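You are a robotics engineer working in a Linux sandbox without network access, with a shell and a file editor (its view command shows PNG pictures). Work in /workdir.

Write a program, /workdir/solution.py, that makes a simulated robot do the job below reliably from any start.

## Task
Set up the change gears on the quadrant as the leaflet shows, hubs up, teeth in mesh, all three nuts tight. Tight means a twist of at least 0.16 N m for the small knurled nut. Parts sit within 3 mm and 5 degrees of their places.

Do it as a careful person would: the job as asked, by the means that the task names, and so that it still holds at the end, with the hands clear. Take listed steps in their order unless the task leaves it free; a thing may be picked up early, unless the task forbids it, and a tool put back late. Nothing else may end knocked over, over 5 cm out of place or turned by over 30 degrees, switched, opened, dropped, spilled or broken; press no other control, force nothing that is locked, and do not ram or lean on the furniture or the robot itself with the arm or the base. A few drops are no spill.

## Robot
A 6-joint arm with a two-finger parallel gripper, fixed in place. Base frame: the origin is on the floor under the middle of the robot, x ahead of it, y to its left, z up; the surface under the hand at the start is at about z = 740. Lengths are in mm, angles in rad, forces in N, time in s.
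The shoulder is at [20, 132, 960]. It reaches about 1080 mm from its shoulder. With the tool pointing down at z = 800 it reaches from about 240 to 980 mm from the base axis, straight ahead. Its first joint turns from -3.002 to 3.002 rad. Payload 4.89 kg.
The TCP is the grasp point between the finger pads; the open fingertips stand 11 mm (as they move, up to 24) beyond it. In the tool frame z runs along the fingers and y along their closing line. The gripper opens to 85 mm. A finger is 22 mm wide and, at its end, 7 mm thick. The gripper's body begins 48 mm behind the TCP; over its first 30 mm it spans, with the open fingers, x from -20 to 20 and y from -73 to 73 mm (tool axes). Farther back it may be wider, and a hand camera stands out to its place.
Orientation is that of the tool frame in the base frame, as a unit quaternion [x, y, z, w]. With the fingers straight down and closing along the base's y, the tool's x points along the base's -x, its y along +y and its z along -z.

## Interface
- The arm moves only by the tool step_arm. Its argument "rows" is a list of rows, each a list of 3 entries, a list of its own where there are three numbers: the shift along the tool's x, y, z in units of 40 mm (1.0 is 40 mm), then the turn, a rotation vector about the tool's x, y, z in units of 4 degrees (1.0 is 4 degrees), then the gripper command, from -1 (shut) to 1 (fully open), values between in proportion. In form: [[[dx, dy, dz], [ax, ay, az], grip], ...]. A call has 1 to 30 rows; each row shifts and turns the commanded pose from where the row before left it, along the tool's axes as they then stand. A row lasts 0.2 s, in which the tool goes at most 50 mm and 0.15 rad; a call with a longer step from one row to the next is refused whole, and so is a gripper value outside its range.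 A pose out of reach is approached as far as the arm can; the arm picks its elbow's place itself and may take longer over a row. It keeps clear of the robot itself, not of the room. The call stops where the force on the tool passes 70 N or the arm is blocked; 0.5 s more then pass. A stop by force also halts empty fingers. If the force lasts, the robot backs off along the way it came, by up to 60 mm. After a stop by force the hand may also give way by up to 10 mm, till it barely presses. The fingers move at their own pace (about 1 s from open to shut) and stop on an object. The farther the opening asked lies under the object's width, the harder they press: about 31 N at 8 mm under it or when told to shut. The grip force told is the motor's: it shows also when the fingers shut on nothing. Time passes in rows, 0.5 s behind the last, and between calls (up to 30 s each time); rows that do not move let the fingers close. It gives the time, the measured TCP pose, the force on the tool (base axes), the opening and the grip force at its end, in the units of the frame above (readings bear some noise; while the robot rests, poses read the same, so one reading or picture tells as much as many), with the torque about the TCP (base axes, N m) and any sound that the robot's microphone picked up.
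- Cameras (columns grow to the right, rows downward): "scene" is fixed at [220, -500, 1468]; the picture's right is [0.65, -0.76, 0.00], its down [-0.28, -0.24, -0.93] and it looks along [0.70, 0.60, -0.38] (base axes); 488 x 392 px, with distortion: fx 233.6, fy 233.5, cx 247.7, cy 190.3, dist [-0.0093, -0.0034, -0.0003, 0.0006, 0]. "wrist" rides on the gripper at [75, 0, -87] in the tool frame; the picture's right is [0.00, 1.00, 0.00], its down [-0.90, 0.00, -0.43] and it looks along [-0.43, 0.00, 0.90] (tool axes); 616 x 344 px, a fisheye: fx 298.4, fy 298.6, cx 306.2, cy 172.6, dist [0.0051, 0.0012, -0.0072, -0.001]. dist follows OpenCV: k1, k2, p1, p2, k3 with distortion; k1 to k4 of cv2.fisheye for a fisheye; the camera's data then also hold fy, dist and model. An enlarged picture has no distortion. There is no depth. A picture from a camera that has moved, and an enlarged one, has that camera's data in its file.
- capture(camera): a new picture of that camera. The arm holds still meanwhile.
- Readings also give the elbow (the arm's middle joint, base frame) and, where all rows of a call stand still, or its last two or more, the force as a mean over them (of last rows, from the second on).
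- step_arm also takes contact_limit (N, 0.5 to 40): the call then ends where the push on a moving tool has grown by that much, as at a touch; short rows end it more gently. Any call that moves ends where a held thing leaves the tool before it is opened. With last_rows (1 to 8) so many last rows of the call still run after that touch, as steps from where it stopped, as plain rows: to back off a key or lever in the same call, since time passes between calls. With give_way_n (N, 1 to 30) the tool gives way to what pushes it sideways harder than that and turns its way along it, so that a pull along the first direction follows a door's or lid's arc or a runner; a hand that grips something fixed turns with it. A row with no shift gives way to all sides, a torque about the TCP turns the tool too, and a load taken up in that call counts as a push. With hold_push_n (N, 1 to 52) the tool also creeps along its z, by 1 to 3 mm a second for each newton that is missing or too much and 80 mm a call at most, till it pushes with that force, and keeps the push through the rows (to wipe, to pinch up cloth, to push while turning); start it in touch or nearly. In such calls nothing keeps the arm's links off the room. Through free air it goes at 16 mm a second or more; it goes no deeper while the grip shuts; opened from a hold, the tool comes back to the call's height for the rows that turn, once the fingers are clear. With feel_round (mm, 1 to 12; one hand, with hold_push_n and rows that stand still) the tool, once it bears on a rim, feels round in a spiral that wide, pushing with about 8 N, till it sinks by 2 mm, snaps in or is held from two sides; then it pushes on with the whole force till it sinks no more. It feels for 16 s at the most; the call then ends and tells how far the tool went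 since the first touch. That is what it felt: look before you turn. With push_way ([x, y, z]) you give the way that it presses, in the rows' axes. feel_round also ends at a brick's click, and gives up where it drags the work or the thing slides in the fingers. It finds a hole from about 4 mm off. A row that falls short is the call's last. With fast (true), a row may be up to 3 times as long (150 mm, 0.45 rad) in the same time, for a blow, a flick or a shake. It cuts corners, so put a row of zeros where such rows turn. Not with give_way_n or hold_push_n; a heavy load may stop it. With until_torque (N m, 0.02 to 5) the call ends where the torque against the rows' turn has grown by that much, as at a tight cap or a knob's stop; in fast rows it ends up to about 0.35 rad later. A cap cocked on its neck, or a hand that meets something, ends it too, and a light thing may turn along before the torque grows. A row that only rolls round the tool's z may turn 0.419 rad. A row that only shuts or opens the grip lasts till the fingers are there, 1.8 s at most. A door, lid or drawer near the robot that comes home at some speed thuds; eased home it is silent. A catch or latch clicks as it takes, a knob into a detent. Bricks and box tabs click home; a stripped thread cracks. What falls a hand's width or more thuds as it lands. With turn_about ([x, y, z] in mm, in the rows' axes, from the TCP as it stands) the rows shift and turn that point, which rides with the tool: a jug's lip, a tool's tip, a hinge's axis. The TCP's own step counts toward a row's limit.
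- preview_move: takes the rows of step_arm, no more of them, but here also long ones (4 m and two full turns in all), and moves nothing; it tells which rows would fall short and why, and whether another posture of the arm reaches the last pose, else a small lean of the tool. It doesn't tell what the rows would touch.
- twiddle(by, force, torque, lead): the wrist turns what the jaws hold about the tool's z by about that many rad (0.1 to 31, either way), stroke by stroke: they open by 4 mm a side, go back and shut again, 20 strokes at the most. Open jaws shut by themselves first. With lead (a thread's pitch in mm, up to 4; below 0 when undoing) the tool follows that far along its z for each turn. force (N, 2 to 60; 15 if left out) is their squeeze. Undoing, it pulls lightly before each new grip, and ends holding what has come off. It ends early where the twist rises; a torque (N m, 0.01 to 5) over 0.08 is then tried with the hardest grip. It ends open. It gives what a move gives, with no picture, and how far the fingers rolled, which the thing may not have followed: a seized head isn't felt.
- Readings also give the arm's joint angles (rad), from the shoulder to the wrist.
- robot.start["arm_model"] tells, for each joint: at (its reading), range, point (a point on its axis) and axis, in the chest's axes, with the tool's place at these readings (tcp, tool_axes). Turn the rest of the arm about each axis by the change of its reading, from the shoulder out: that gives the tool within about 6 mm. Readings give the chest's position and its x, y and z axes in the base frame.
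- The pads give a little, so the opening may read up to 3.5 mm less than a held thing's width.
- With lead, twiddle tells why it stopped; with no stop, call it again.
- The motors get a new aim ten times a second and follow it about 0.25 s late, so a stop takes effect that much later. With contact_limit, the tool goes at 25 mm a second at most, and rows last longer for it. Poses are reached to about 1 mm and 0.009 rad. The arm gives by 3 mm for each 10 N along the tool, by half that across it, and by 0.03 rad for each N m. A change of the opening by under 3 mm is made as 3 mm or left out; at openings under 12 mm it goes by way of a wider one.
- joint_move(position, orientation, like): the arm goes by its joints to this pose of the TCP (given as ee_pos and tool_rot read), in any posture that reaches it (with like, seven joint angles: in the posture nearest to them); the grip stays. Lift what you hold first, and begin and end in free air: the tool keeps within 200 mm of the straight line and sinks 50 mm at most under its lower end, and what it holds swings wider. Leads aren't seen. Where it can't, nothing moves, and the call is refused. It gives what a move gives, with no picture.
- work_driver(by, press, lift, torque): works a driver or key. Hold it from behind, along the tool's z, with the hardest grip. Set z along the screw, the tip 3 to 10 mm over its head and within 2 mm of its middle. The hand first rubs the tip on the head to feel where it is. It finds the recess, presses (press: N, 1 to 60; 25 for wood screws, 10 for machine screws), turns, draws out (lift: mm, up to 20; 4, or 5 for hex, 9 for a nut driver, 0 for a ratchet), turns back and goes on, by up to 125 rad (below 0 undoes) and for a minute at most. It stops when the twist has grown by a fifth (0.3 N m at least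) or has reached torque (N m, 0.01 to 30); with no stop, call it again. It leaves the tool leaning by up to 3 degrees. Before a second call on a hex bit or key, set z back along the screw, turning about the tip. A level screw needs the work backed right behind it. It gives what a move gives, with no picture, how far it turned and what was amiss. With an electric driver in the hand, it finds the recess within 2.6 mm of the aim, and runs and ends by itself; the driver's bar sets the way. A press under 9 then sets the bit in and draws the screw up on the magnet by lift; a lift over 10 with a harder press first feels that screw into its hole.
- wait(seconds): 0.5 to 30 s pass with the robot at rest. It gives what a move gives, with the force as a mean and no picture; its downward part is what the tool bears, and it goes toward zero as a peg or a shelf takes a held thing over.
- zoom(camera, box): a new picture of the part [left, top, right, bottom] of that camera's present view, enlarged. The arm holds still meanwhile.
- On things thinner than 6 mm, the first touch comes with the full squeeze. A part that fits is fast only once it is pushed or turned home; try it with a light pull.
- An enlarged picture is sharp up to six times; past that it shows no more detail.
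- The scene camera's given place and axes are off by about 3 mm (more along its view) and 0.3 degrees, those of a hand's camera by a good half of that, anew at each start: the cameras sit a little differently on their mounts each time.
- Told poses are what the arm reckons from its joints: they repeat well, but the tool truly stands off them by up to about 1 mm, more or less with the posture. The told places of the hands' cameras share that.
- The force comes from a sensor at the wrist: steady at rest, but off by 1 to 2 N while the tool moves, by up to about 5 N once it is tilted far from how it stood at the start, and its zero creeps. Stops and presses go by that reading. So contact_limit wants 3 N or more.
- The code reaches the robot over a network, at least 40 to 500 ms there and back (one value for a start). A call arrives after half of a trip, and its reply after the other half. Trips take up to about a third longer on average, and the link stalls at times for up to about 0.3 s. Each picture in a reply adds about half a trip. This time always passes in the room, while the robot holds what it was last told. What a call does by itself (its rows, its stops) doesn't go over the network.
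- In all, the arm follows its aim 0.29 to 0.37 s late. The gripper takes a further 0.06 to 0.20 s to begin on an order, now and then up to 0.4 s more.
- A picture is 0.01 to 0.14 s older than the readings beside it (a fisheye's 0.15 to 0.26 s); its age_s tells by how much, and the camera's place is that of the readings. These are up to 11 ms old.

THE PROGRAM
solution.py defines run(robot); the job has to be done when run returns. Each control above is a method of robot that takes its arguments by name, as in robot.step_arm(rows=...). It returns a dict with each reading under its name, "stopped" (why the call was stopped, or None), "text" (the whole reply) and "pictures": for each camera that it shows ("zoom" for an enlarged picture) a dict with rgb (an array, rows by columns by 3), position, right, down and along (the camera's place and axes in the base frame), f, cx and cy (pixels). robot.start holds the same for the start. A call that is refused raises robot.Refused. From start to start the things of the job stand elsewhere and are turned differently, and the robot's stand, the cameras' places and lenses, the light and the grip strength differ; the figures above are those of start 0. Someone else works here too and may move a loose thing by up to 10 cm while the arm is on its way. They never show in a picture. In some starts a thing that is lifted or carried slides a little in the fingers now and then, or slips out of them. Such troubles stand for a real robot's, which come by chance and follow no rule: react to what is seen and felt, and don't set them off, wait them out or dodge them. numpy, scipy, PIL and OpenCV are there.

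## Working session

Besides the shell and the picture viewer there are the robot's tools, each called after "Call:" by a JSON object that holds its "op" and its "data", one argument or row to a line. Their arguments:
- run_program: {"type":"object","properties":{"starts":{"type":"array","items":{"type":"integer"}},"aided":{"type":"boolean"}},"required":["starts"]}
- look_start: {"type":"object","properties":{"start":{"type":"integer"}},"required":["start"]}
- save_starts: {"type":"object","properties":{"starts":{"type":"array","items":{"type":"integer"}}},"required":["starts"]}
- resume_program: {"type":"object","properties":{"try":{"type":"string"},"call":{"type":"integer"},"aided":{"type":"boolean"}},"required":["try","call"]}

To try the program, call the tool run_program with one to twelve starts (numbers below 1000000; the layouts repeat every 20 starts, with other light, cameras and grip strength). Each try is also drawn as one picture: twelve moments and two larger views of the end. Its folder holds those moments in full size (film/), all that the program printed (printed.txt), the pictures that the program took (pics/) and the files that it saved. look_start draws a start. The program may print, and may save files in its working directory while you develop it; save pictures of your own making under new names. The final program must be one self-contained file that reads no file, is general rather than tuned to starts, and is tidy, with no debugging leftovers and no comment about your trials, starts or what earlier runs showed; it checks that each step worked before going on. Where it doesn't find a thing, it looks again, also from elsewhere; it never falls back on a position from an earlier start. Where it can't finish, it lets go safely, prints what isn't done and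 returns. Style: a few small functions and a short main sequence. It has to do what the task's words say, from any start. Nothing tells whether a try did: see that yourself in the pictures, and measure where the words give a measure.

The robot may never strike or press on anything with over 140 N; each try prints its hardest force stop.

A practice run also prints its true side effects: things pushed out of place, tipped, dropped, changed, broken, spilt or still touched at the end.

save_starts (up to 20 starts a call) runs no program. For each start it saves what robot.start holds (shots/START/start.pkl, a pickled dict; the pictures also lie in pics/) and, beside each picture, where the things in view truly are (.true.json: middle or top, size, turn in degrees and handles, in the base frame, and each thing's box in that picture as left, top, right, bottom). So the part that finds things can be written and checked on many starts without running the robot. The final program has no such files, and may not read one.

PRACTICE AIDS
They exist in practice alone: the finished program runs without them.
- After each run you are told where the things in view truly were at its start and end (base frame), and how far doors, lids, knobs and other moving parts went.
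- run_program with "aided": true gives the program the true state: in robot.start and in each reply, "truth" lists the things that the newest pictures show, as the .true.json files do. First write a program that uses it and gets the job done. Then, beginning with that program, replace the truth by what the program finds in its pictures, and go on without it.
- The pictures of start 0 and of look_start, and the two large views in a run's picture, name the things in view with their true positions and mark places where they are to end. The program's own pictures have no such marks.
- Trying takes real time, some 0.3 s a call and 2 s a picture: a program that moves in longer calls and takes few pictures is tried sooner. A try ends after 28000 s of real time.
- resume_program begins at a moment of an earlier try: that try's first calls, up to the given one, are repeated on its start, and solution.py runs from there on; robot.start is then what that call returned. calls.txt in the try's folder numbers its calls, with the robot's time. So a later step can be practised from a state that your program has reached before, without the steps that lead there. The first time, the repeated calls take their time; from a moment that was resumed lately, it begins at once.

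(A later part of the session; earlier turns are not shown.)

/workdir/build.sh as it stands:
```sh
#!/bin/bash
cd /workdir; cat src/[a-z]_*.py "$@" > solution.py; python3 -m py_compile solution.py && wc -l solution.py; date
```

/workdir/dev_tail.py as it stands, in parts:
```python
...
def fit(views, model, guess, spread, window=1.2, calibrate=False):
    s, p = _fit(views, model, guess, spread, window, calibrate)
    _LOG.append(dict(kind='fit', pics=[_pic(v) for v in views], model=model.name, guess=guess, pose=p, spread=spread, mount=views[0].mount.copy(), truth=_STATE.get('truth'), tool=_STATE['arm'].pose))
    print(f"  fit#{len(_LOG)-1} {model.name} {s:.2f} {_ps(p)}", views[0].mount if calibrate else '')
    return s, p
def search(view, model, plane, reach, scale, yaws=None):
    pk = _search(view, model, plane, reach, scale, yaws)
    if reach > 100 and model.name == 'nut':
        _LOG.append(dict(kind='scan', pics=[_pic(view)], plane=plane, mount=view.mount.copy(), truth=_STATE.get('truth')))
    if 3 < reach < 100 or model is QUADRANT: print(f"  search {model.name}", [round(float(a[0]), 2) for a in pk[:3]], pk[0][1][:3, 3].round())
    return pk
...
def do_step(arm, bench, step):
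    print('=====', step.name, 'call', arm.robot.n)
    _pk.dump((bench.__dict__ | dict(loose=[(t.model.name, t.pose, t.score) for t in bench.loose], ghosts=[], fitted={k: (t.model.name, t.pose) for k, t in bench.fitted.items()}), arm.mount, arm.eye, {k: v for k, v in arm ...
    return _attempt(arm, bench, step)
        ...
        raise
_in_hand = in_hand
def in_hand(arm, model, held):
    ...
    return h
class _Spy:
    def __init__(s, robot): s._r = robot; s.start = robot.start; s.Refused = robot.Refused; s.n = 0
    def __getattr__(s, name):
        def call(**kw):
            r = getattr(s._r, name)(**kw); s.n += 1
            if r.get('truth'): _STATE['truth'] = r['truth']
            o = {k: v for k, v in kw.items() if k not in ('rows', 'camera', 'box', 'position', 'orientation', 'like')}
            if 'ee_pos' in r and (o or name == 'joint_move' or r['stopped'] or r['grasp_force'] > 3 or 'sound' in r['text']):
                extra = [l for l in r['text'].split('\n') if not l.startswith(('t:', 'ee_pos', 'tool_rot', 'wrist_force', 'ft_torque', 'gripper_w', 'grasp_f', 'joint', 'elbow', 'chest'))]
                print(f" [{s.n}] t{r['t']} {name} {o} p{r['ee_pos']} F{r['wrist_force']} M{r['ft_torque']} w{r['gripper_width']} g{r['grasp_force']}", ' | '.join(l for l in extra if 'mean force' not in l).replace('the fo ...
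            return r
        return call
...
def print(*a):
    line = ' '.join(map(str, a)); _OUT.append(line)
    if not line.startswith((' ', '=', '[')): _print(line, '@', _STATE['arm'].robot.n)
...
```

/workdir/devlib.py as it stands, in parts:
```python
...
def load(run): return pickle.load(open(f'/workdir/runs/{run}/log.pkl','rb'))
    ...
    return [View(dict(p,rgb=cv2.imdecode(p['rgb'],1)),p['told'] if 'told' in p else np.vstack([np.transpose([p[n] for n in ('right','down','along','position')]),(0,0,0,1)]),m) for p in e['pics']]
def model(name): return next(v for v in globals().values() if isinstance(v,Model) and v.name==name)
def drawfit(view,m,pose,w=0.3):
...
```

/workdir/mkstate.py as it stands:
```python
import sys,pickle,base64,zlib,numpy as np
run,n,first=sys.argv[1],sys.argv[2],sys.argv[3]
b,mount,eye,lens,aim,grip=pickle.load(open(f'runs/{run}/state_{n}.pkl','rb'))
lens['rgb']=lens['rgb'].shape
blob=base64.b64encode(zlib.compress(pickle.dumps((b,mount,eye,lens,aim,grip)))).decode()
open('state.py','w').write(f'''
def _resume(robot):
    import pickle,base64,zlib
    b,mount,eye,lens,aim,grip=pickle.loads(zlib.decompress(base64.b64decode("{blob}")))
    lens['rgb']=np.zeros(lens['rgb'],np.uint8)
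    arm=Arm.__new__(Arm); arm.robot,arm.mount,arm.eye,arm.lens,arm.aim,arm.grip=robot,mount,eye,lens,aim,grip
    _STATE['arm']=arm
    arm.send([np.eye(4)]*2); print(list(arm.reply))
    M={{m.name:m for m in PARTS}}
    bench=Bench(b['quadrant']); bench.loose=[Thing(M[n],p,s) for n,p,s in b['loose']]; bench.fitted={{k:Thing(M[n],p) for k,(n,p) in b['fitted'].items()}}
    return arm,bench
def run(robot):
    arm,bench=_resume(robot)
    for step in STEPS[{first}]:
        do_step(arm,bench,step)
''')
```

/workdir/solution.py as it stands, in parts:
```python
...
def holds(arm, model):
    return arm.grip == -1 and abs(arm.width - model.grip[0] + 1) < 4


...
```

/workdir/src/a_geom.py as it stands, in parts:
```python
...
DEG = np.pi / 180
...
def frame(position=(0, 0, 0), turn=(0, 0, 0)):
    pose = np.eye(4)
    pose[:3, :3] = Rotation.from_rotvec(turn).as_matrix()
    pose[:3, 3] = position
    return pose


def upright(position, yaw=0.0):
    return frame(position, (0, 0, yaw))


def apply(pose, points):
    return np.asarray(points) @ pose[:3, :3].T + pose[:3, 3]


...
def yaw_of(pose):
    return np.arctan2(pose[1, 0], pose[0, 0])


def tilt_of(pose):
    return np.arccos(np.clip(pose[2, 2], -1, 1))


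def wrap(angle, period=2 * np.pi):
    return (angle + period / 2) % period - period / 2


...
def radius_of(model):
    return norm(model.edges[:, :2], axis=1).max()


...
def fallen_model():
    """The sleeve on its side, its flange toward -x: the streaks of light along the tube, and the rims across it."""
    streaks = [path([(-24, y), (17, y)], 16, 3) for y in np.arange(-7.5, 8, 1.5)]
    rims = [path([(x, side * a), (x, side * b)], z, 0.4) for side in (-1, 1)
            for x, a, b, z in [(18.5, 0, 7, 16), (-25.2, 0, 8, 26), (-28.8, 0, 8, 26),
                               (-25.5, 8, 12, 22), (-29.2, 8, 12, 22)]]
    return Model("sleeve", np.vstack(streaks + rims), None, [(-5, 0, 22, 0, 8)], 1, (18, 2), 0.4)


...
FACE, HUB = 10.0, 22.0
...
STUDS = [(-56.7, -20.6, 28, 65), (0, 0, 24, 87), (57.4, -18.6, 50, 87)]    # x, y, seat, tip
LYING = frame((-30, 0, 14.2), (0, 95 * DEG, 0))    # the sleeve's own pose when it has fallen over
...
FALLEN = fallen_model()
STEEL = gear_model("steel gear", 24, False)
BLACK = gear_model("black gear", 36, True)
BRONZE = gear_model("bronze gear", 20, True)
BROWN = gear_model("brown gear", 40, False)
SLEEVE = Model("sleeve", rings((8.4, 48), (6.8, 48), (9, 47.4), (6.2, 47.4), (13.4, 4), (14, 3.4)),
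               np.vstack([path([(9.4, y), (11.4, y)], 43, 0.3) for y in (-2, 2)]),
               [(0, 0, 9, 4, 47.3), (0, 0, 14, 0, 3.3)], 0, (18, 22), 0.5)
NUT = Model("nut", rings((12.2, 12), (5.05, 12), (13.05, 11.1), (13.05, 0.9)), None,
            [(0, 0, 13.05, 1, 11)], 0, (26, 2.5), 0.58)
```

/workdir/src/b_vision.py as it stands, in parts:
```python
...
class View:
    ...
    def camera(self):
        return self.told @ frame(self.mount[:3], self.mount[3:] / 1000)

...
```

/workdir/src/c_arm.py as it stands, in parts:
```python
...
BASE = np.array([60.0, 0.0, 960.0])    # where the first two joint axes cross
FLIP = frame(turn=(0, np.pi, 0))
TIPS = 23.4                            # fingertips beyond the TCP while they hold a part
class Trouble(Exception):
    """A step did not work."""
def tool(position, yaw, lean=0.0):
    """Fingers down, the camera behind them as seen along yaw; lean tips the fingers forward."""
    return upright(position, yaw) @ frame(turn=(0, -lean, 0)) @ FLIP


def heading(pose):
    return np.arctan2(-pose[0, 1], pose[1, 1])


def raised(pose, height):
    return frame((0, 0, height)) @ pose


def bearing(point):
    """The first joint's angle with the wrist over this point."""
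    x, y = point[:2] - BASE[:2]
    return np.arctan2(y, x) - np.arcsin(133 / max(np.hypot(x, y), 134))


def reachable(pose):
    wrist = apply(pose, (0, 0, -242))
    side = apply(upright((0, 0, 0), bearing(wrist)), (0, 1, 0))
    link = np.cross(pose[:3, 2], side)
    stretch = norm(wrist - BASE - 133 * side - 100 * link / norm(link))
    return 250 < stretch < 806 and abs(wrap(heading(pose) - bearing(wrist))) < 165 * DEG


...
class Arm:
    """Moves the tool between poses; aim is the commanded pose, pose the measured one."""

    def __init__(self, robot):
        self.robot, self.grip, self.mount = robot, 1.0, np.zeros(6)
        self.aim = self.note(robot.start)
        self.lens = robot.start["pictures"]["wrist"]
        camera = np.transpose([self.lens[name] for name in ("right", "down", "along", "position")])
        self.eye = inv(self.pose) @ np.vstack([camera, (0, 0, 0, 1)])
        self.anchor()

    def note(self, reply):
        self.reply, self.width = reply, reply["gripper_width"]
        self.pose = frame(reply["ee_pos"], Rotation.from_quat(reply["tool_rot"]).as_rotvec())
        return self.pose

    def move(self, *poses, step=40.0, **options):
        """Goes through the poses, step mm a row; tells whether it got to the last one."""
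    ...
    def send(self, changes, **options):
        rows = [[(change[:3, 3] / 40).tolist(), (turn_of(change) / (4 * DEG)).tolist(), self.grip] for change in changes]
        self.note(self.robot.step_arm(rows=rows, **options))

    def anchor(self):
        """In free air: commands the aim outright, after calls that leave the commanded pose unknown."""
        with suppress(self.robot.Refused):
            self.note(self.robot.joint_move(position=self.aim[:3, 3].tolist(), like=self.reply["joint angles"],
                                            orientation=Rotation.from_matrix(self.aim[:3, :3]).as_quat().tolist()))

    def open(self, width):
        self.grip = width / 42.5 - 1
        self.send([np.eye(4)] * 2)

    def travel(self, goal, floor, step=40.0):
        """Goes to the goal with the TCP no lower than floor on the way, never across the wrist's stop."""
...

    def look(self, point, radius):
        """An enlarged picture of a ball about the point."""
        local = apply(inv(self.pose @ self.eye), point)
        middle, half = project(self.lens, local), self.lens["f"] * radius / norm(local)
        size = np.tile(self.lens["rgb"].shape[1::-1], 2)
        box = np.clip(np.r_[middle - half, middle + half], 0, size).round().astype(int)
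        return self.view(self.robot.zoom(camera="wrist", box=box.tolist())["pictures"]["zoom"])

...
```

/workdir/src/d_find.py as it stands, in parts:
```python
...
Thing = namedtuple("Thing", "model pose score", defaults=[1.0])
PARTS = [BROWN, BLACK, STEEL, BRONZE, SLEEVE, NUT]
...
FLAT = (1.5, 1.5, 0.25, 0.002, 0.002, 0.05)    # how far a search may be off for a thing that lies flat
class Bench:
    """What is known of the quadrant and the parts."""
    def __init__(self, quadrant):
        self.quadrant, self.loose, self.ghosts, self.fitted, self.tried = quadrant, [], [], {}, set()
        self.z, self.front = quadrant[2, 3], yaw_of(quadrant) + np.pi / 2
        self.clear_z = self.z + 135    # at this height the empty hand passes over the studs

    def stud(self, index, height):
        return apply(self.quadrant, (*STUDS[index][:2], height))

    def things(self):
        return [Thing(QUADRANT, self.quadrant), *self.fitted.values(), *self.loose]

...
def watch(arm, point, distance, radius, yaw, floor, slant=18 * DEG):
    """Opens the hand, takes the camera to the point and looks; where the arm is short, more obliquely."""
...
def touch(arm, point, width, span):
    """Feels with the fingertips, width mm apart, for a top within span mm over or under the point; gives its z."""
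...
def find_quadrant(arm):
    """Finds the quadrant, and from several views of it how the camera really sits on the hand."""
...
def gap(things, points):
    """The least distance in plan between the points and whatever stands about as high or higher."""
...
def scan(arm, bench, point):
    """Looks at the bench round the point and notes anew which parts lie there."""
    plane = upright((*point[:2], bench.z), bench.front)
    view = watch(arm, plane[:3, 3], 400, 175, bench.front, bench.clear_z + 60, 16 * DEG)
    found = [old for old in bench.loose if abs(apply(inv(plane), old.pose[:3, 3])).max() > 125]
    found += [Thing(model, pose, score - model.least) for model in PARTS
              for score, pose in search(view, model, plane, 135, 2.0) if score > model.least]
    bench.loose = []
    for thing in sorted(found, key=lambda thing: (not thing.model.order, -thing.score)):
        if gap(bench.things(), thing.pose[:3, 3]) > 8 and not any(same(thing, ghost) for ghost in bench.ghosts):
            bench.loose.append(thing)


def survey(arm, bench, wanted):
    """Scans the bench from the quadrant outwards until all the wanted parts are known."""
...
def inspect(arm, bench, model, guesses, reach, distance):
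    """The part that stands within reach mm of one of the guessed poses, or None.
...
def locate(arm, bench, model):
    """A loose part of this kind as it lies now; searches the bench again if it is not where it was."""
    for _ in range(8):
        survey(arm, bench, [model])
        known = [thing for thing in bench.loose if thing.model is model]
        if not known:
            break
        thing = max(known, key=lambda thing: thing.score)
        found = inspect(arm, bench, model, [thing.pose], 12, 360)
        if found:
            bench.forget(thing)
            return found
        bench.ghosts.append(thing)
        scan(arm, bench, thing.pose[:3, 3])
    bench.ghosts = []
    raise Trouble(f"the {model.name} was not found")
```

View /workdir/v/a.png

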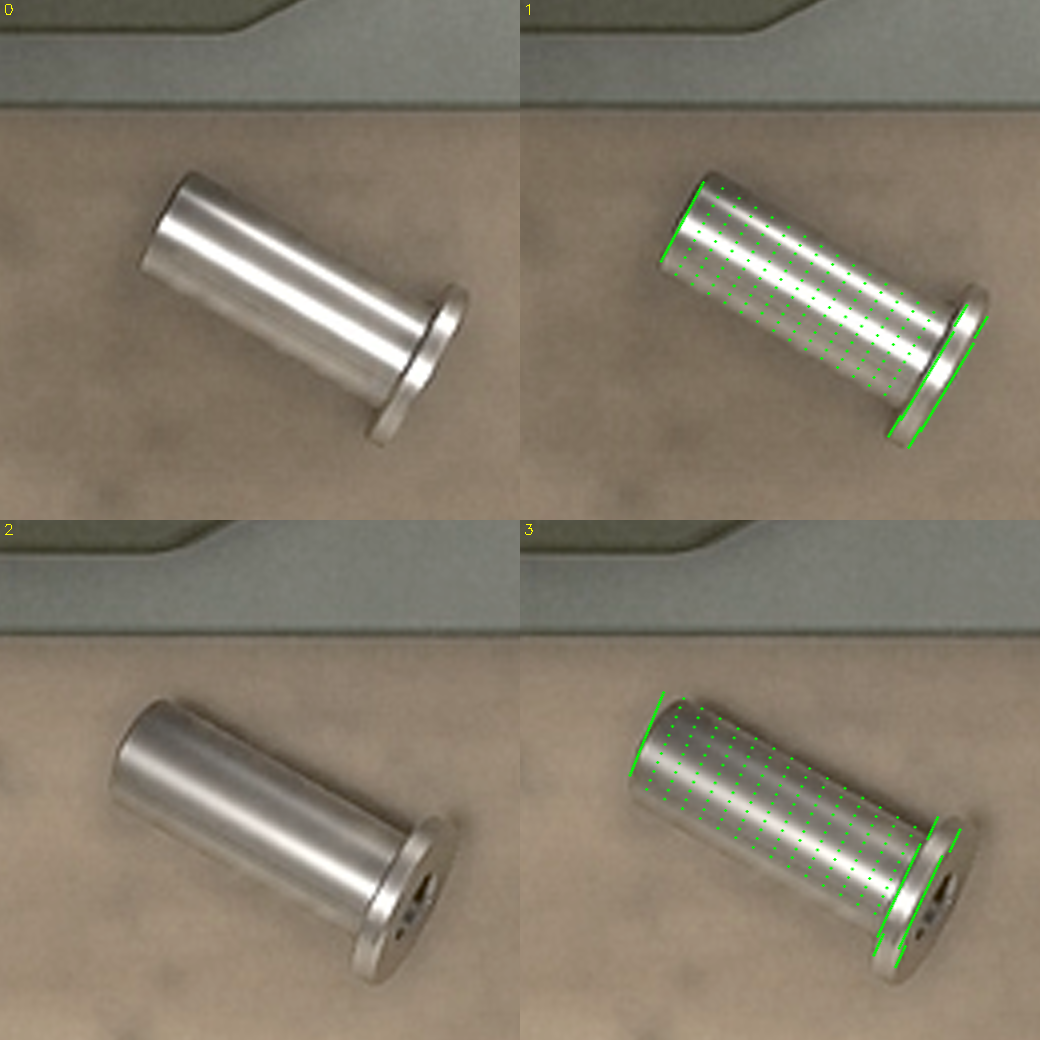

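```bash
cd /workdir; python3 - <<'E'
def sub(f,a,b):
    s=open(f).read(); assert s.count(a)==1,(f,a,s.count(a)); open(f,'w').write(s.replace(a,b))
sub('src/a_geom.py','1, (18, 2), 0.4)','1, (18, 2), 0.55)')
c='src/c_arm.py'
sub(c,'''    """Moves the tool between poses; aim is the commanded pose, pose the measured one."""

    def __init__(self, robot):
        self.robot, self.grip, self.mount = robot, 1.0, np.zeros(6)
''','''    """Moves the tool. aim: the commanded pose; pose: the measured one; load: the held part, in the tool's frame."""

    def __init__(self, robot):
        self.robot, self.grip, self.load, self.mount = robot, 1.0, None, np.zeros(6)
''')
sub(c,'''    def look(self, point, radius):''','''    def holds(self):
        return self.load is not None and abs(self.width - self.load.model.grip[0] + 1) < 4

    def load_pose(self):
        return self.pose @ self.load.pose

    def placing(self, pose):
        """The tool's pose that puts the held part at this pose."""
        return pose @ inv(self.load.pose)

    def look(self, point, radius):''')
d='src/d_find.py'
sub(d,'''        self.quadrant, self.loose, self.ghosts, self.fitted, self.tried = quadrant, [], [], {}, set()
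''','''        self.quadrant, self.fitted, self.loose = quadrant, {}, []
        self.kinds, self.ghosts = PARTS, []    # what to look for, and matches that proved false
''')
sub(d,'''for model in PARTS
              for score''','''for model in bench.kinds
              for score''')
sub(d,'''key=lambda thing: (not thing.model.order, -thing.score))''','''key=lambda thing: (thing.model.order < 2, -thing.score))''')
sub(d,'''if thing.model is model]''','''if thing.model.name == model.name]''')
sub(d,'''found = inspect(arm, bench, model, [thing.pose], 12, 360)''','''found = inspect(arm, bench, thing.model, [thing.pose], 12, 360)''')
E
cat > src/e_hand.py <<'E'


# ---------------------------------------------------------------- handling

PLAY = 14    # how much wider than a part the fingers open


def hand_points(pose, width):
    """Corners of the fingers, their links, the gripper's body and the camera."""
    corners = [(11, width / 2, TIPS), (11, width / 2 + 7, TIPS), (0, width / 2 + 7, TIPS),
               (13, width / 2 + 20, TIPS - 25), (0, width / 2 + 20, TIPS - 25),
               (15, width / 2 + 32, TIPS - 45), (0, width / 2 + 32, TIPS - 45), (20, 70, -45)]
    points = [(x * a, y * b, z) for x, y, z in corners for a in (-1, 1) for b in (-1, 1)]
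    return apply(pose, points + [(x, y, -65) for x in (60, 85, 110) for y in (-40, -20, 0, 20, 40)])


def grip_pose(thing, yaw, lean):
    """The tool's pose that has the part between the pads, the lowest corner of the fingers at grip height."""
    pose = tool(apply(thing.pose, (0, 0, thing.model.grip[1])), yaw, lean)
    back = np.clip(20 * lean, -6, 6)
    return raised(pose, (11 - abs(back)) * abs(np.sin(lean))) @ frame((-back, 0, -TIPS))


def awkwardness(bench, model, pose):
    """Grows as the hand at this pose has less room or the wrist is farther round."""
    if not (reachable(pose) and reachable(raised(pose, 60))):
        return np.inf
    room = gap(bench.things(), hand_points(pose, model.grip[0] + PLAY))
    return max(0, 10 - room) + wrap(heading(pose) - bearing(pose[:3, 3])) ** 2


def choose_grip(bench, thing, goal=None):
    """The best upright grip, also for the goal pose if that is set; a leaning one where none will do."""
    model, options = thing.model, []
    for turn in np.arange(0, 360, 180 if model is FALLEN else 5) * DEG:
        yaw = yaw_of(thing.pose) + turn
        on_key = 60 * max(0, abs(np.sin(turn)) - 0.4) * (model is SLEEVE)    # its key stays between the pads
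        if abs(wrap(yaw - bench.front)) < 122 * DEG:
            pose = grip_pose(thing, yaw, 0)
            there = 0 if goal is None else awkwardness(bench, model, goal @ inv(thing.pose) @ pose)
            options.append((on_key + there + awkwardness(bench, model, pose), yaw, 0))
        if abs(wrap(yaw - bearing(thing.pose[:3, 3]))) < 50 * DEG:
            options += [(on_key + 30 + 10 * lean + awkwardness(bench, model, grip_pose(thing, yaw, lean)), yaw, lean)
                        for lean in np.arange(6, 40, 3) * DEG]
    cost, yaw, lean = min(options)
    if cost == np.inf:
        raise Trouble("it is out of reach")
    return grip_pose(thing, yaw, lean)


def pick(arm, bench, thing, grip):
    """Grips the part, after a last look that it is still there."""
    model = thing.model
    arm.open(model.grip[0] + PLAY)
    arm.travel(raised(grip, 45), bench.clear_z)
    view = arm.look(apply(thing.pose, (0, 0, 15)), radius_of(model) + 15)
    score, pose = search(view, model, thing.pose, 4, 3, [0.0])[0]
    if score < 0.7 * model.least:
        raise Trouble("it has been moved")
    pose = fit([view], model, pose, FLAT)[1]
    if not arm.move(frame((*(pose - thing.pose)[:2, 3], 0)) @ grip, step=5, contact_limit=6):
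        raise Trouble("the fingers met something")
    arm.open(0)
    arm.load = Thing(model, inv(arm.pose) @ pose)
    if not arm.holds():
        raise Trouble("the grip missed it")


def carry(arm, bench, goal):
    """Brings the held part to the goal pose: just over the other parts, and higher to pass over the studs."""
    start = arm.aim @ arm.load.pose
    line = np.linspace(start[:3, 3], goal[:3, 3], 100) * (1, 1, 0)
    near = [gap(bench.things()[:1], point) < 65 for point in line]
    low, high = (bench.z + height + (arm.aim - start)[2, 3] for height in (35, 99))
    if any(near) and not near[0]:
        arm.travel(frame(line[near.index(True)] - line[0]) @ raised(arm.aim, low - arm.aim[2, 3]), low, 20)
    arm.travel(arm.placing(goal), high if any(near) else low, 20)


def measure_load(arm):
    """Looks how the part sits between the fingers."""
    model, guess = arm.load.model, arm.load_pose()
    view = arm.look(apply(guess, (0, 0, model.solids[0][4] / 2)), max(radius_of(model) + 8, 30))
    pose = search(view, model, guess, 6, 4, np.arange(-2, 3) * DEG if model.order else None)[0][1]
    share, pose = fit([view], model, pose, (2, 2, 2, 0.03, 0.03, 0.03))
    if share < 0.45 or not arm.holds():
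        raise Trouble("it does not sit well in the hand")
    arm.load = Thing(model, inv(arm.pose) @ pose)


def withdraw(arm):
    arm.move(raised(arm.aim, 50), step=15)
    arm.anchor()


def let_go(arm):
    arm.load = None
    arm.open(min(arm.width + 12, 85))
    withdraw(arm)


def set_down(arm, bench):
    """Puts the held part on a free place in front of the quadrant; a fallen sleeve square to the arm."""
    def cost(place):
        room = gap(bench.things(), place) - radius_of(model)
        far = norm(place[:2] - BASE[:2])
        return 50 * max(0, 30 - room) + 50 * max(0, abs(far - 600) - 170) + norm(place - now[:3, 3])

    model, now = arm.load.model, arm.load_pose()
    place = min((apply(bench.quadrant, (x, y, 0))
                 for x in range(-300, 301, 25) for y in range(-200, -140 if model is FALLEN else 1, 25)), key=cost)
    yaw = heading(now)
    if model is FALLEN:
        yaw += wrap(bearing(place) + np.pi / 2 - yaw, np.pi)
    spot = upright(place, yaw)
    carry(arm, bench, raised(spot, 35))
    arm.move(arm.placing(raised(spot, -8)), step=2, contact_limit=5)
    let_go(arm)
    return Thing(model, spot)


def stand_up(arm, bench, thing):
    """Grips the fallen sleeve at a slant from its narrow end and tips the hand over to set it on its flange."""
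    pick(arm, bench, thing, grip_pose(thing, yaw_of(thing.pose), -56 * DEG))
    arm.load = Thing(SLEEVE, arm.load.pose @ LYING)
    return set_down(arm, bench)


def take(arm, bench, thing, goal):
    """Takes the part with an upright hand; one that lies far off or on its side is first set down handily."""
    for _ in range(4):
        grip = choose_grip(bench, thing, goal)
        pick(arm, bench, thing, grip)
        if thing.model is not FALLEN and tilt_of(grip @ FLIP) < 3 * DEG:
            return
        thing = set_down(arm, bench)
        bench.loose.append(stand_up(arm, bench, thing) if thing.model is FALLEN else thing)
        thing = locate(arm, bench, thing.model)
    raise Trouble("it could not be taken upright")


def recover(arm, bench):
    """After a failed move: puts a part that is still held back on the bench, or looks where it went."""
    if arm.holds():
        bench.loose.append(set_down(arm, bench))
    else:
        let_go(arm)
        scan(arm, bench, arm.pose[:3, 3])
E
cat > src/f_main.py <<'E'


# ---------------------------------------------------------------- the job

# key: the fitted part whose key this one follows; mate: the gear it meshes with
Step = namedtuple("Step", "name model stud seat key mate", defaults=[None, None])
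STEPS = [Step("sleeve", SLEEVE, 1, 24),
         Step("steel gear", STEEL, 0, 28),
         Step("black gear", BLACK, 1, 28, key="sleeve", mate="steel gear"),
         Step("bronze gear", BRONZE, 1, 50, key="black gear"),
         Step("brown gear", BROWN, 2, 50, mate="bronze gear"),
         Step("first nut", NUT, 0, 50.5),
         Step("second nut", NUT, 1, 72.5),
         Step("third nut", NUT, 2, 72.5)]
PITCH, TORQUE = 1.25, 0.25


def meshing_yaw(model, position, mate, near):
    """The yaw closest to near at which the gear's teeth fall between those of its mate."""
    x, y = position[:2] - mate.pose[:2, 3]
    line = np.arctan2(y, x)
    yaw = line + np.pi + (np.pi - mate.model.order * (yaw_of(mate.pose) - line)) / model.order
    return near + wrap(yaw - near, 2 * np.pi / model.order)


def seat_of(arm, bench, step):
    """The pose in which the part goes on its stud: by the key, or else as suits the hand once it holds it."""
    place = bench.stud(step.stud, step.seat)
    if step.key:
        return upright(place, yaw_of(bench.fitted[step.key].pose))
    if arm.load:
        return min((upright(place, yaw * DEG) for yaw in range(0, 360, 5)),
                   key=lambda pose: awkwardness(bench, step.model, arm.placing(pose)))
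    return None


def lower(arm, approach, way, home):
    """Lowers the held part through the approach and then the way, until its underside is below z = home.

    On the approach it makes up for what the arm misses sideways; where it catches on a rim, it feels round.
    """
    trim = np.eye(4)
    for pose in approach:
        if not arm.move(trim @ arm.placing(pose), step=3, contact_limit=8):
            break
        trim[:2, 3] += 0.4 * (pose - arm.load_pose())[:2, 3]
    for feel in (False, True, False, True, False):
        if not arm.holds():
            break
        if feel:
            arm.send([np.eye(4)] * 3, hold_push_n=8, feel_round=4)
            arm.aim = arm.pose
            trim[:2, 3] = (arm.load_pose() - way[-1])[:2, 3]
        else:
            all(arm.move(trim @ arm.placing(pose), step=2, contact_limit=8) for pose in way)
        if arm.load_pose()[2, 3] < home:
            return
    raise Trouble("it did not go down its stud")


def put_on(arm, bench, step, thing):
    """Brings the part to its stud and lowers it: a nut onto the thread, the others to their seats."""
    take(arm, bench, thing, seat_of(arm, bench, step))
    seat = meshed = seat_of(arm, bench, step)
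    tip = STUDS[step.stud][3] - step.seat
    carry(arm, bench, raised(seat, tip + 12))
    measure_load(arm)
    if step.mate:
        meshed = upright(seat[:3, 3], meshing_yaw(step.model, seat[:3, 3], bench.fitted[step.mate], yaw_of(seat)))
    if step.model is NUT:
        lower(arm, [raised(seat, tip + rise) for rise in (8, 5, 3)], [raised(seat, tip - 9)], seat[2, 3] + tip - 3)
    else:
        lower(arm, [raised(seat, tip - drop) for drop in (-3, 4, 8, 11)],
              [raised(seat, FACE + 5), raised(meshed, FACE + 2), raised(meshed, -4)], seat[2, 3] + 4)
    let_go(arm)


def on_stud(arm, bench, step):
    """The step's part if it shows on its stud, at whatever height; else None."""
    heights = np.arange(step.seat, STUDS[step.stud][3], 3)
    return inspect(arm, bench, step.model, [upright(bench.stud(step.stud, z)) for z in heights], 1.5, 210)


def fit_part(arm, bench, step, again):
    """Fits the sleeve or a gear and looks that it is on its seat."""
    def seated(thing):
        return thing is not None and thing.pose[2, 3] < bench.z + step.seat + 4

    thing = on_stud(arm, bench, step) if again else None
    if not seated(thing):
        for other in STEPS:
            if again and other.name in (step.key, step.mate):
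                bench.fitted[other.name] = on_stud(arm, bench, other) or bench.fitted[other.name]
        put_on(arm, bench, step, thing or locate(arm, bench, step.model))
        thing = on_stud(arm, bench, step)
    if not seated(thing):
        raise Trouble("it is not on its seat")
    return thing


def nut_rise(arm, bench, step):
    """How far over its seat the nut is felt; -12 where there is none."""
    top = bench.stud(step.stud, step.seat + 12)
    return touch(arm, top, 14, 18) - top[2]


def tighten(arm, bench, step):
    """Turns the nut down, centring the hand anew every few strokes, until the twist rises."""
    place = bench.stud(step.stud, step.seat + 4 + TIPS)
    arm.open(38)
    arm.travel(tool(place, bench.front), place[2] + 30, 10)
    for _ in range(10):
        arm.aim = arm.note(arm.robot.twiddle(by=7.8, force=15, torque=TORQUE, lead=PITCH))
        stop = arm.reply["stopped"]
        if stop and "twist" in stop:
            withdraw(arm)
            return
        arm.move(tool(place, heading(arm.pose)), step=5)
    raise Trouble("it did not come tight")


def fit_nut(arm, bench, step, again):
    """Fits a nut, tightens it and feels that it is on its seat."""
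    if not again or nut_rise(arm, bench, step) < -6:
        put_on(arm, bench, step, locate(arm, bench, NUT))
        if nut_rise(arm, bench, step) < -6:
            raise Trouble("it is not on its stud")
    tighten(arm, bench, step)
    if abs(nut_rise(arm, bench, step) - 1) > 1.5:
        raise Trouble("it is not on its seat")
    return Thing(NUT, upright(bench.stud(step.stud, step.seat)))


def do_step(arm, bench, step):
    """Fits one part, with further goes if something goes wrong."""
    for go in range(6):
        try:
            bench.kinds = PARTS + [FALLEN] * (go > 0 and step.model is SLEEVE)
            if go:
                recover(arm, bench)
            bench.fitted[step.name] = (fit_nut if step.model is NUT else fit_part)(arm, bench, step, go > 0)
            return
        except (Trouble, arm.robot.Refused) as trouble:
            print(f"{step.name}: {trouble}")
    recover(arm, bench)
    raise Trouble(f"the {step.name} could not be fitted")


def run(robot):
    arm, left = Arm(robot), list(STEPS)
    try:
        bench = Bench(find_quadrant(arm))
        survey(arm, bench, [step.model for step in STEPS])
        while left:
            do_step(arm, bench, left[0])
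            left.pop(0)
        watch(arm, bench.stud(1, 40), 330, 130, bench.front, bench.clear_z)
    except (Trouble, robot.Refused) as trouble:
        print(f"Stopped: {trouble}")
        with suppress(robot.Refused):
            let_go(arm)
    print("Not done: " + ", ".join(step.name for step in left) if left else "The gears are set up.")
E
python3 - <<'E'
def sub(f,a,b):
    s=open(f).read(); assert s.count(a)==1,(f,a,s.count(a)); open(f,'w').write(s.replace(a,b))
t='/workdir/dev_tail.py'
s=open(t).read(); a=s.index('_in_hand = in_hand'); b=s.index('class _Spy')
s=s[:a]+'''_measure_load = measure_load
def measure_load(arm):
    held = arm.load.pose; _measure_load(arm); h = arm.load.pose
    print('   in hand', h[:3, 3], 'moved', h[:3, 3] - held[:3, 3], Rotation.from_matrix(h[:3, :3] @ held[:3, :3].T).as_rotvec() / DEG)
'''+s[b:]
s=s.replace("ghosts=[], fitted","ghosts=[], kinds=None, fitted")
s=s.replace("model=model.name, guess","model=model.name if model is not FALLEN else 'fallen', guess")
open(t,'w').write(s)
sub('/workdir/devlib.py','def model(name): return next(',"def model(name): return FALLEN if name=='fallen' else next(")
sub('/workdir/mkstate.py',"_STATE['arm']=arm\n","_STATE['arm']=arm; arm.load=None\n")
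E
./build.sh dev_tail.py; grep -n "arm.travel(raised(grip, 45)" src_old2/e_hand.py
```

```text
960 solution.py
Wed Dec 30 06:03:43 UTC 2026
61:    arm.travel(raised(grip, 45), 0)
```

```bash
cd /workdir; sed -i 's/arm.travel(raised(grip, 45), bench.clear_z)/arm.travel(raised(grip, 45), 0)/' src/e_hand.py; ./build.sh dev_tail.py; python3 -m pyflakes solution.py 2>&1 | head
```

```text
960 solution.py
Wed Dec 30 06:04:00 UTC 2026
python3.13: No module named pyflakes
```

Call:
{"op": "run_program", "data": {
  "starts": [61,68,69,70,71,72,73,74,75,76,77,78]
}}

```text
start 61: the program ran to its end; ended at 1267 s after 344 calls; force stops 0; side effects: none; picture: runs/015_start61/film.png
truly, at the start (base frame, mm): keyed sleeve middle [821.0, -408.0, 764.0], turned 4.0 degrees; bright steel gear middle [859.0, -203.0, 751.0], turned 82.0 degrees; black keyed gear middle [576.0, -212.0, 751.0], turned 24.0 degrees; bronze keyed gear middle [1066.0, -161.0, 751.0], turned 135.0 degrees; brown fibre gear middle [874.0, 38.0, 751.0], turned -26.0 degrees; small knurled nut middle [717.0, -429.0, 746.0], turned -143.0 degrees; small knurled nut middle [644.0, -272.0, 746.0], turned -148.0 degrees; small knurled nut middle [564.0, -401.0, 746.0], turned -55.0 degrees
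truly, at the end (base frame, mm): bright steel gear middle [733.0, -285.0, 779.0], turned 50.0 degrees; black keyed gear middle [707.0, -340.0, 779.0], turned -20.0 degrees; bronze keyed gear middle [708.0, -339.0, 801.0], turned -20.0 degrees; brown fibre gear middle [653.0, -367.0, 801.0], turned -17.0 degrees; small knurled nut middle [733.0, -285.0, 797.0], turned -119.0 degrees; small knurled nut middle [653.0, -367.0, 819.0], turned -141.0 degrees; small knurled nut middle [707.0, -339.0, 819.0], turned -78.0 degrees; leaflet middle [880.0, -608.0, 873.0], turned -132.0 degrees
brown gear: it did not go down its stud @ 186
The gears are set up. @ 344
DONE @ 344
cpu 52 @ 344

start 68: the program ran to its end; ended at 1497 s after 351 calls; force stops 0; side effects: none; picture: runs/015_start68/film.png
truly, at the start (base frame, mm): keyed sleeve middle [586.0, -156.0, 764.0], turned -148.0 degrees; bright steel gear middle [859.0, -228.0, 751.0], turned -37.0 degrees; black keyed gear middle [665.0, -519.0, 751.0], turned -5.0 degrees; bronze keyed gear middle [978.0, -189.0, 751.0], turned -122.0 degrees; brown fibre gear middle [841.0, -360.0, 751.0], turned -94.0 degrees; small knurled nut middle [506.0, -504.0, 746.0], turned 179.0 degrees; small knurled nut middle [572.0, -287.0, 746.0], turned -54.0 degrees; small knurled nut middle [534.0, -578.0, 746.0], turned 30.0 degrees
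truly, at the end (base frame, mm): bright steel gear middle [733.0, -285.0, 779.0], turned -65.0 degrees; black keyed gear middle [707.0, -340.0, 779.0], turned 157.0 degrees; bronze keyed gear middle [707.0, -340.0, 801.0], turned 157.0 degrees; brown fibre gear middle [653.0, -367.0, 801.0], turned -87.0 degrees; small knurled nut middle [653.0, -367.0, 819.0], turned -173.0 degrees; small knurled nut middle [707.0, -340.0, 819.0], turned -55.0 degrees; small knurled nut middle [733.0, -285.0, 797.0], turned 69.0 degrees; leaflet middle [931.0, -566.0, 873.0], turned -130.0 degrees
black gear: it does not sit well in the hand @ 106
The gears are set up. @ 351
DONE @ 351
cpu 61 @ 351

start 69: the program ran to its end; ended at 1318 s after 311 calls; force stops 0; side effects: none; picture: runs/015_start69/film.png
truly, at the start (base frame, mm): keyed sleeve middle [486.0, -142.0, 764.0], turned -134.0 degrees; bright steel gear middle [771.0, -339.0, 751.0], turned 24.0 degrees; black keyed gear middle [570.0, -527.0, 751.0], turned 45.0 degrees; bronze keyed gear middle [623.0, -7.0, 751.0], turned -135.0 degrees; brown fibre gear middle [925.0, -147.0, 751.0], turned 62.0 degrees; small knurled nut middle [634.0, -475.0, 746.0], turned -42.0 degrees; small knurled nut middle [370.0, -430.0, 746.0], turned -111.0 degrees; small knurled nut middle [419.0, -527.0, 746.0], turned -173.0 degrees
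truly, at the end (base frame, mm): bright steel gear middle [662.0, -285.0, 779.0], turned 5.0 degrees; black keyed gear middle [637.0, -340.0, 779.0], turned 170.0 degrees; bronze keyed gear middle [636.0, -340.0, 801.0], turned 170.0 degrees; brown fibre gear middle [583.0, -367.0, 801.0], turned 50.0 degrees; small knurled nut middle [662.0, -285.0, 797.0], turned -21.0 degrees; small knurled nut middle [636.0, -340.0, 819.0], turned -57.0 degrees; small knurled nut middle [583.0, -367.0, 819.0], turned -137.0 degrees; leaflet middle [766.0, -626.0, 873.0], turned -133.0 degrees
The gears are set up. @ 311
DONE @ 311
cpu 71 @ 311

start 70: the program ran to its end; ended at 1427 s after 343 calls; force stops 0; side effects: none; picture: runs/015_start70/film.png
truly, at the start (base frame, mm): keyed sleeve middle [554.0, -297.0, 764.0], turned 30.0 degrees; bright steel gear middle [781.0, -413.0, 751.0], turned -107.0 degrees; black keyed gear middle [727.0, -513.0, 751.0], turned 75.0 degrees; bronze keyed gear middle [905.0, -310.0, 751.0], turned 123.0 degrees; brown fibre gear middle [785.0, -157.0, 751.0], turned -104.0 degrees; small knurled nut middle [825.0, -353.0, 746.0], turned 9.0 degrees; small knurled nut middle [556.0, -465.0, 746.0], turned -177.0 degrees; small knurled nut middle [450.0, -643.0, 746.0], turned -96.0 degrees
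truly, at the end (base frame, mm): bright steel gear middle [697.0, -320.0, 779.0], turned -130.0 degrees; black keyed gear middle [672.0, -375.0, 779.0], turned -21.0 degrees; bronze keyed gear middle [672.0, -375.0, 801.0], turned -21.0 degrees; brown fibre gear middle [618.0, -402.0, 801.0], turned -108.0 degrees; small knurled nut middle [618.0, -402.0, 819.0], turned 19.0 degrees; small knurled nut middle [672.0, -375.0, 819.0], turned -120.0 degrees; small knurled nut middle [697.0, -320.0, 797.0], turned -56.0 degrees; leaflet middle [859.0, -649.0, 873.0], turned -137.0 degrees
sleeve: it is not on its seat @ 71
steel gear: it has been moved @ 89
The gears are set up. @ 343
DONE @ 343
cpu 69 @ 343

start 71: the program ran to its end; ended at 1195 s after 337 calls; force stops 0; side effects: none; picture: runs/015_start71/film.png
truly, at the start (base frame, mm): keyed sleeve middle [500.0, 186.0, 764.0], turned 37.0 degrees; bright steel gear middle [750.0, 185.0, 751.0], turned -163.0 degrees; black keyed gear middle [556.0, -178.0, 751.0], turned 99.0 degrees; bronze keyed gear middle [516.0, 547.0, 751.0], turned -131.0 degrees; brown fibre gear middle [817.0, 491.0, 751.0], turned 177.0 degrees; small knurled nut middle [573.0, -69.0, 746.0], turned -73.0 degrees; small knurled nut middle [773.0, 85.0, 746.0], turned -26.0 degrees; small knurled nut middle [457.0, 116.0, 746.0], turned -59.0 degrees
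truly, at the end (base frame, mm): bright steel gear middle [619.0, 267.0, 779.0], turned -175.0 degrees; black keyed gear middle [640.0, 210.0, 779.0], turned 25.0 degrees; bronze keyed gear middle [640.0, 210.0, 801.0], turned 25.0 degrees; brown fibre gear middle [622.0, 153.0, 801.0], turned 145.0 degrees; small knurled nut middle [640.0, 210.0, 819.0], turned -40.0 degrees; small knurled nut middle [621.0, 153.0, 819.0], turned -5.0 degrees; small knurled nut middle [619.0, 267.0, 797.0], turned -35.0 degrees; leaflet middle [909.0, 124.0, 873.0], turned -91.0 degrees
brown gear: the arm was stopped on its way @ 158
second nut: the arm was stopped on its way @ 245
The gears are set up. @ 337
DONE @ 337
cpu 62 @ 337

start 72: the program ran to its end; ended at 1133 s after 324 calls; force stops 0; side effects: none; picture: runs/015_start72/film.png
truly, at the start (base frame, mm): keyed sleeve middle [503.0, -274.0, 764.0], turned 137.0 degrees; bright steel gear middle [647.0, -4.0, 751.0], turned 149.0 degrees; black keyed gear middle [778.0, -339.0, 751.0], turned 25.0 degrees; bronze keyed gear middle [722.0, -211.0, 751.0], turned -128.0 degrees; brown fibre gear middle [550.0, -193.0, 751.0], turned 57.0 degrees; small knurled nut middle [707.0, -486.0, 746.0], turned 80.0 degrees; small knurled nut middle [356.0, -563.0, 746.0], turned -71.0 degrees; small knurled nut middle [447.0, -426.0, 746.0], turned -103.0 degrees
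truly, at the end (base frame, mm): bright steel gear middle [627.0, -320.0, 779.0], turned 105.0 degrees; black keyed gear middle [601.0, -375.0, 779.0], turned 133.0 degrees; bronze keyed gear middle [601.0, -375.0, 801.0], turned 133.0 degrees; brown fibre gear middle [548.0, -402.0, 801.0], turned 32.0 degrees; small knurled nut middle [601.0, -375.0, 819.0], turned 97.0 degrees; small knurled nut middle [547.0, -402.0, 819.0], turned -28.0 degrees; small knurled nut middle [627.0, -320.0, 797.0], turned -106.0 degrees; leaflet middle [803.0, -612.0, 873.0], turned -140.0 degrees
The gears are set up. @ 324
DONE @ 324
cpu 74 @ 324

start 73: the program ran to its end; ended at 1164 s after 301 calls; force stops 0; side effects: none; picture: runs/015_start73/film.png
truly, at the start (base frame, mm): keyed sleeve middle [802.0, -383.0, 764.0], turned -153.0 degrees; bright steel gear middle [796.0, -81.0, 751.0], turned 142.0 degrees; black keyed gear middle [535.0, -370.0, 751.0], turned -96.0 degrees; bronze keyed gear middle [890.0, -99.0, 751.0], turned 115.0 degrees; brown fibre gear middle [924.0, -288.0, 751.0], turned -162.0 degrees; small knurled nut middle [616.0, -502.0, 746.0], turned 64.0 degrees; small knurled nut middle [656.0, -249.0, 746.0], turned 15.0 degrees; small knurled nut middle [811.0, -459.0, 746.0], turned 20.0 degrees
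truly, at the end (base frame, mm): bright steel gear middle [768.0, -250.0, 779.0], turned 105.0 degrees; black keyed gear middle [742.0, -304.0, 779.0], turned 163.0 degrees; bronze keyed gear middle [743.0, -304.0, 801.0], turned 162.0 degrees; brown fibre gear middle [689.0, -332.0, 801.0], turned -171.0 degrees; small knurled nut middle [689.0, -332.0, 819.0], turned 78.0 degrees; small knurled nut middle [768.0, -250.0, 797.0], turned 36.0 degrees; small knurled nut middle [742.0, -304.0, 819.0], turned 35.0 degrees; leaflet middle [909.0, -571.0, 873.0], turned -138.0 degrees
The gears are set up. @ 301
DONE @ 301
cpu 45 @ 301

start 74: the program ran to its end; ended at 1146 s after 314 calls; force stops 0; side effects: none; picture: runs/015_start74/film.png
truly, at the start (base frame, mm): keyed sleeve middle [747.0, 72.0, 764.0], turned 45.0 degrees; bright steel gear middle [647.0, 487.0, 751.0], turned -66.0 degrees; black keyed gear middle [754.0, 185.0, 751.0], turned -13.0 degrees; bronze keyed gear middle [502.0, 316.0, 751.0], turned -163.0 degrees; brown fibre gear middle [595.0, 330.0, 751.0], turned 86.0 degrees; small knurled nut middle [491.0, 144.0, 746.0], turned -179.0 degrees; small knurled nut middle [517.0, 98.0, 746.0], turned 75.0 degrees; small knurled nut middle [824.0, -151.0, 746.0], turned 135.0 degrees
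truly, at the end (base frame, mm): bright steel gear middle [619.0, 217.0, 779.0], turned -105.0 degrees; black keyed gear middle [640.0, 160.0, 779.0], turned 28.0 degrees; bronze keyed gear middle [640.0, 160.0, 801.0], turned 27.0 degrees; brown fibre gear middle [622.0, 103.0, 801.0], turned 90.0 degrees; small knurled nut middle [640.0, 160.0, 819.0], turned -173.0 degrees; small knurled nut middle [619.0, 217.0, 797.0], turned 108.0 degrees; small knurled nut middle [621.0, 103.0, 819.0], turned 166.0 degrees; leaflet middle [950.0, 154.0, 873.0], turned -96.0 degrees
The gears are set up. @ 314
DONE @ 314
cpu 68 @ 314

start 75: the program ran to its end; ended at 1285 s after 311 calls; force stops 0; side effects: none; picture: runs/015_start75/film.png
truly, at the start (base frame, mm): keyed sleeve middle [653.0, -506.0, 764.0], turned -64.0 degrees; bright steel gear middle [923.0, -264.0, 751.0], turned 94.0 degrees; black keyed gear middle [829.0, -385.0, 751.0], turned -16.0 degrees; bronze keyed gear middle [603.0, -235.0, 751.0], turned 179.0 degrees; brown fibre gear middle [839.0, -7.0, 751.0], turned 3.0 degrees; small knurled nut middle [790.0, -466.0, 746.0], turned 139.0 degrees; small knurled nut middle [543.0, -407.0, 746.0], turned -48.0 degrees; small knurled nut middle [529.0, -346.0, 746.0], turned 33.0 degrees
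truly, at the end (base frame, mm): bright steel gear middle [733.0, -285.0, 779.0], turned 66.0 degrees; black keyed gear middle [708.0, -340.0, 779.0], turned -51.0 degrees; bronze keyed gear middle [708.0, -339.0, 801.0], turned -51.0 degrees; brown fibre gear middle [654.0, -367.0, 801.0], turned -11.0 degrees; small knurled nut middle [653.0, -367.0, 819.0], turned 136.0 degrees; small knurled nut middle [707.0, -339.0, 819.0], turned -42.0 degrees; small knurled nut middle [733.0, -285.0, 797.0], turned 43.0 degrees; leaflet middle [894.0, -590.0, 873.0], turned -142.0 degrees
bronze gear: it has been moved @ 125
The gears are set up. @ 311
DONE @ 311
cpu 54 @ 311

start 76: the program ran to its end; ended at 1167 s after 292 calls; force stops 0; side effects: none; picture: runs/015_start76/film.png
truly, at the start (base frame, mm): keyed sleeve middle [814.0, -212.0, 764.0], turned -92.0 degrees; bright steel gear middle [782.0, -461.0, 751.0], turned 50.0 degrees; black keyed gear middle [556.0, -511.0, 751.0], turned 91.0 degrees; bronze keyed gear middle [936.0, -150.0, 751.0], turned -47.0 degrees; brown fibre gear middle [879.0, -274.0, 751.0], turned -46.0 degrees; small knurled nut middle [677.0, -244.0, 746.0], turned 111.0 degrees; small knurled nut middle [667.0, -627.0, 746.0], turned 148.0 degrees; small knurled nut middle [608.0, -235.0, 746.0], turned -172.0 degrees
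truly, at the end (base frame, mm): bright steel gear middle [733.0, -285.0, 779.0], turned 35.0 degrees; black keyed gear middle [708.0, -340.0, 779.0], turned -60.0 degrees; bronze keyed gear middle [707.0, -340.0, 801.0], turned -60.0 degrees; brown fibre gear middle [654.0, -367.0, 801.0], turned -43.0 degrees; small knurled nut middle [733.0, -285.0, 797.0], turned 117.0 degrees; small knurled nut middle [653.0, -367.0, 819.0], turned -175.0 degrees; small knurled nut middle [707.0, -339.0, 819.0], turned -167.0 degrees; leaflet middle [942.0, -539.0, 873.0], turned -140.0 degrees
The gears are set up. @ 292
DONE @ 292
cpu 50 @ 292

start 77: the program ran to its end; ended at 1164 s after 296 calls; force stops 0; side effects: none; picture: runs/015_start77/film.png
truly, at the start (base frame, mm): keyed sleeve middle [641.0, 392.0, 764.0], turned 12.0 degrees; bright steel gear middle [757.0, 364.0, 751.0], turned 151.0 degrees; black keyed gear middle [629.0, 39.0, 751.0], turned 43.0 degrees; bronze keyed gear middle [469.0, 563.0, 751.0], turned -152.0 degrees; brown fibre gear middle [465.0, 402.0, 751.0], turned 141.0 degrees; small knurled nut middle [773.0, 257.0, 746.0], turned -167.0 degrees; small knurled nut middle [638.0, -161.0, 746.0], turned 153.0 degrees; small knurled nut middle [764.0, 188.0, 746.0], turned 47.0 degrees
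truly, at the end (base frame, mm): bright steel gear middle [620.0, 267.0, 779.0], turned 125.0 degrees; black keyed gear middle [640.0, 210.0, 779.0], turned -6.0 degrees; bronze keyed gear middle [640.0, 210.0, 801.0], turned -5.0 degrees; brown fibre gear middle [622.0, 153.0, 801.0], turned 133.0 degrees; small knurled nut middle [621.0, 153.0, 819.0], turned -161.0 degrees; small knurled nut middle [619.0, 267.0, 797.0], turned -151.0 degrees; small knurled nut middle [640.0, 210.0, 819.0], turned 50.0 degrees; leaflet middle [945.0, 249.0, 873.0], turned -91.0 degrees
The gears are set up. @ 296
DONE @ 296
cpu 53 @ 296

start 78: the program ran to its end; ended at 1171 s after 297 calls; force stops 0; side effects: none; picture: runs/015_start78/film.png
truly, at the start (base frame, mm): keyed sleeve middle [620.0, 573.0, 764.0], turned 178.0 degrees; bright steel gear middle [572.0, 359.0, 751.0], turned -98.0 degrees; black keyed gear middle [640.0, 0.0, 751.0], turned -46.0 degrees; bronze keyed gear middle [759.0, 196.0, 751.0], turned 30.0 degrees; brown fibre gear middle [765.0, 428.0, 751.0], turned -47.0 degrees; small knurled nut middle [666.0, 379.0, 746.0], turned 141.0 degrees; small knurled nut middle [702.0, 260.0, 746.0], turned 139.0 degrees; small knurled nut middle [607.0, -97.0, 746.0], turned -39.0 degrees
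truly, at the end (base frame, mm): bright steel gear middle [619.0, 267.0, 779.0], turned -130.0 degrees; black keyed gear middle [640.0, 210.0, 779.0], turned 164.0 degrees; bronze keyed gear middle [640.0, 210.0, 801.0], turned 164.0 degrees; brown fibre gear middle [622.0, 153.0, 801.0], turned -51.0 degrees; small knurled nut middle [619.0, 267.0, 797.0], turned 140.0 degrees; small knurled nut middle [640.0, 210.0, 819.0], turned 141.0 degrees; small knurled nut middle [621.0, 153.0, 819.0], turned -7.0 degrees; leaflet middle [953.0, 263.0, 873.0], turned -90.0 degrees
The gears are set up. @ 297
DONE @ 297
cpu 65 @ 297
```

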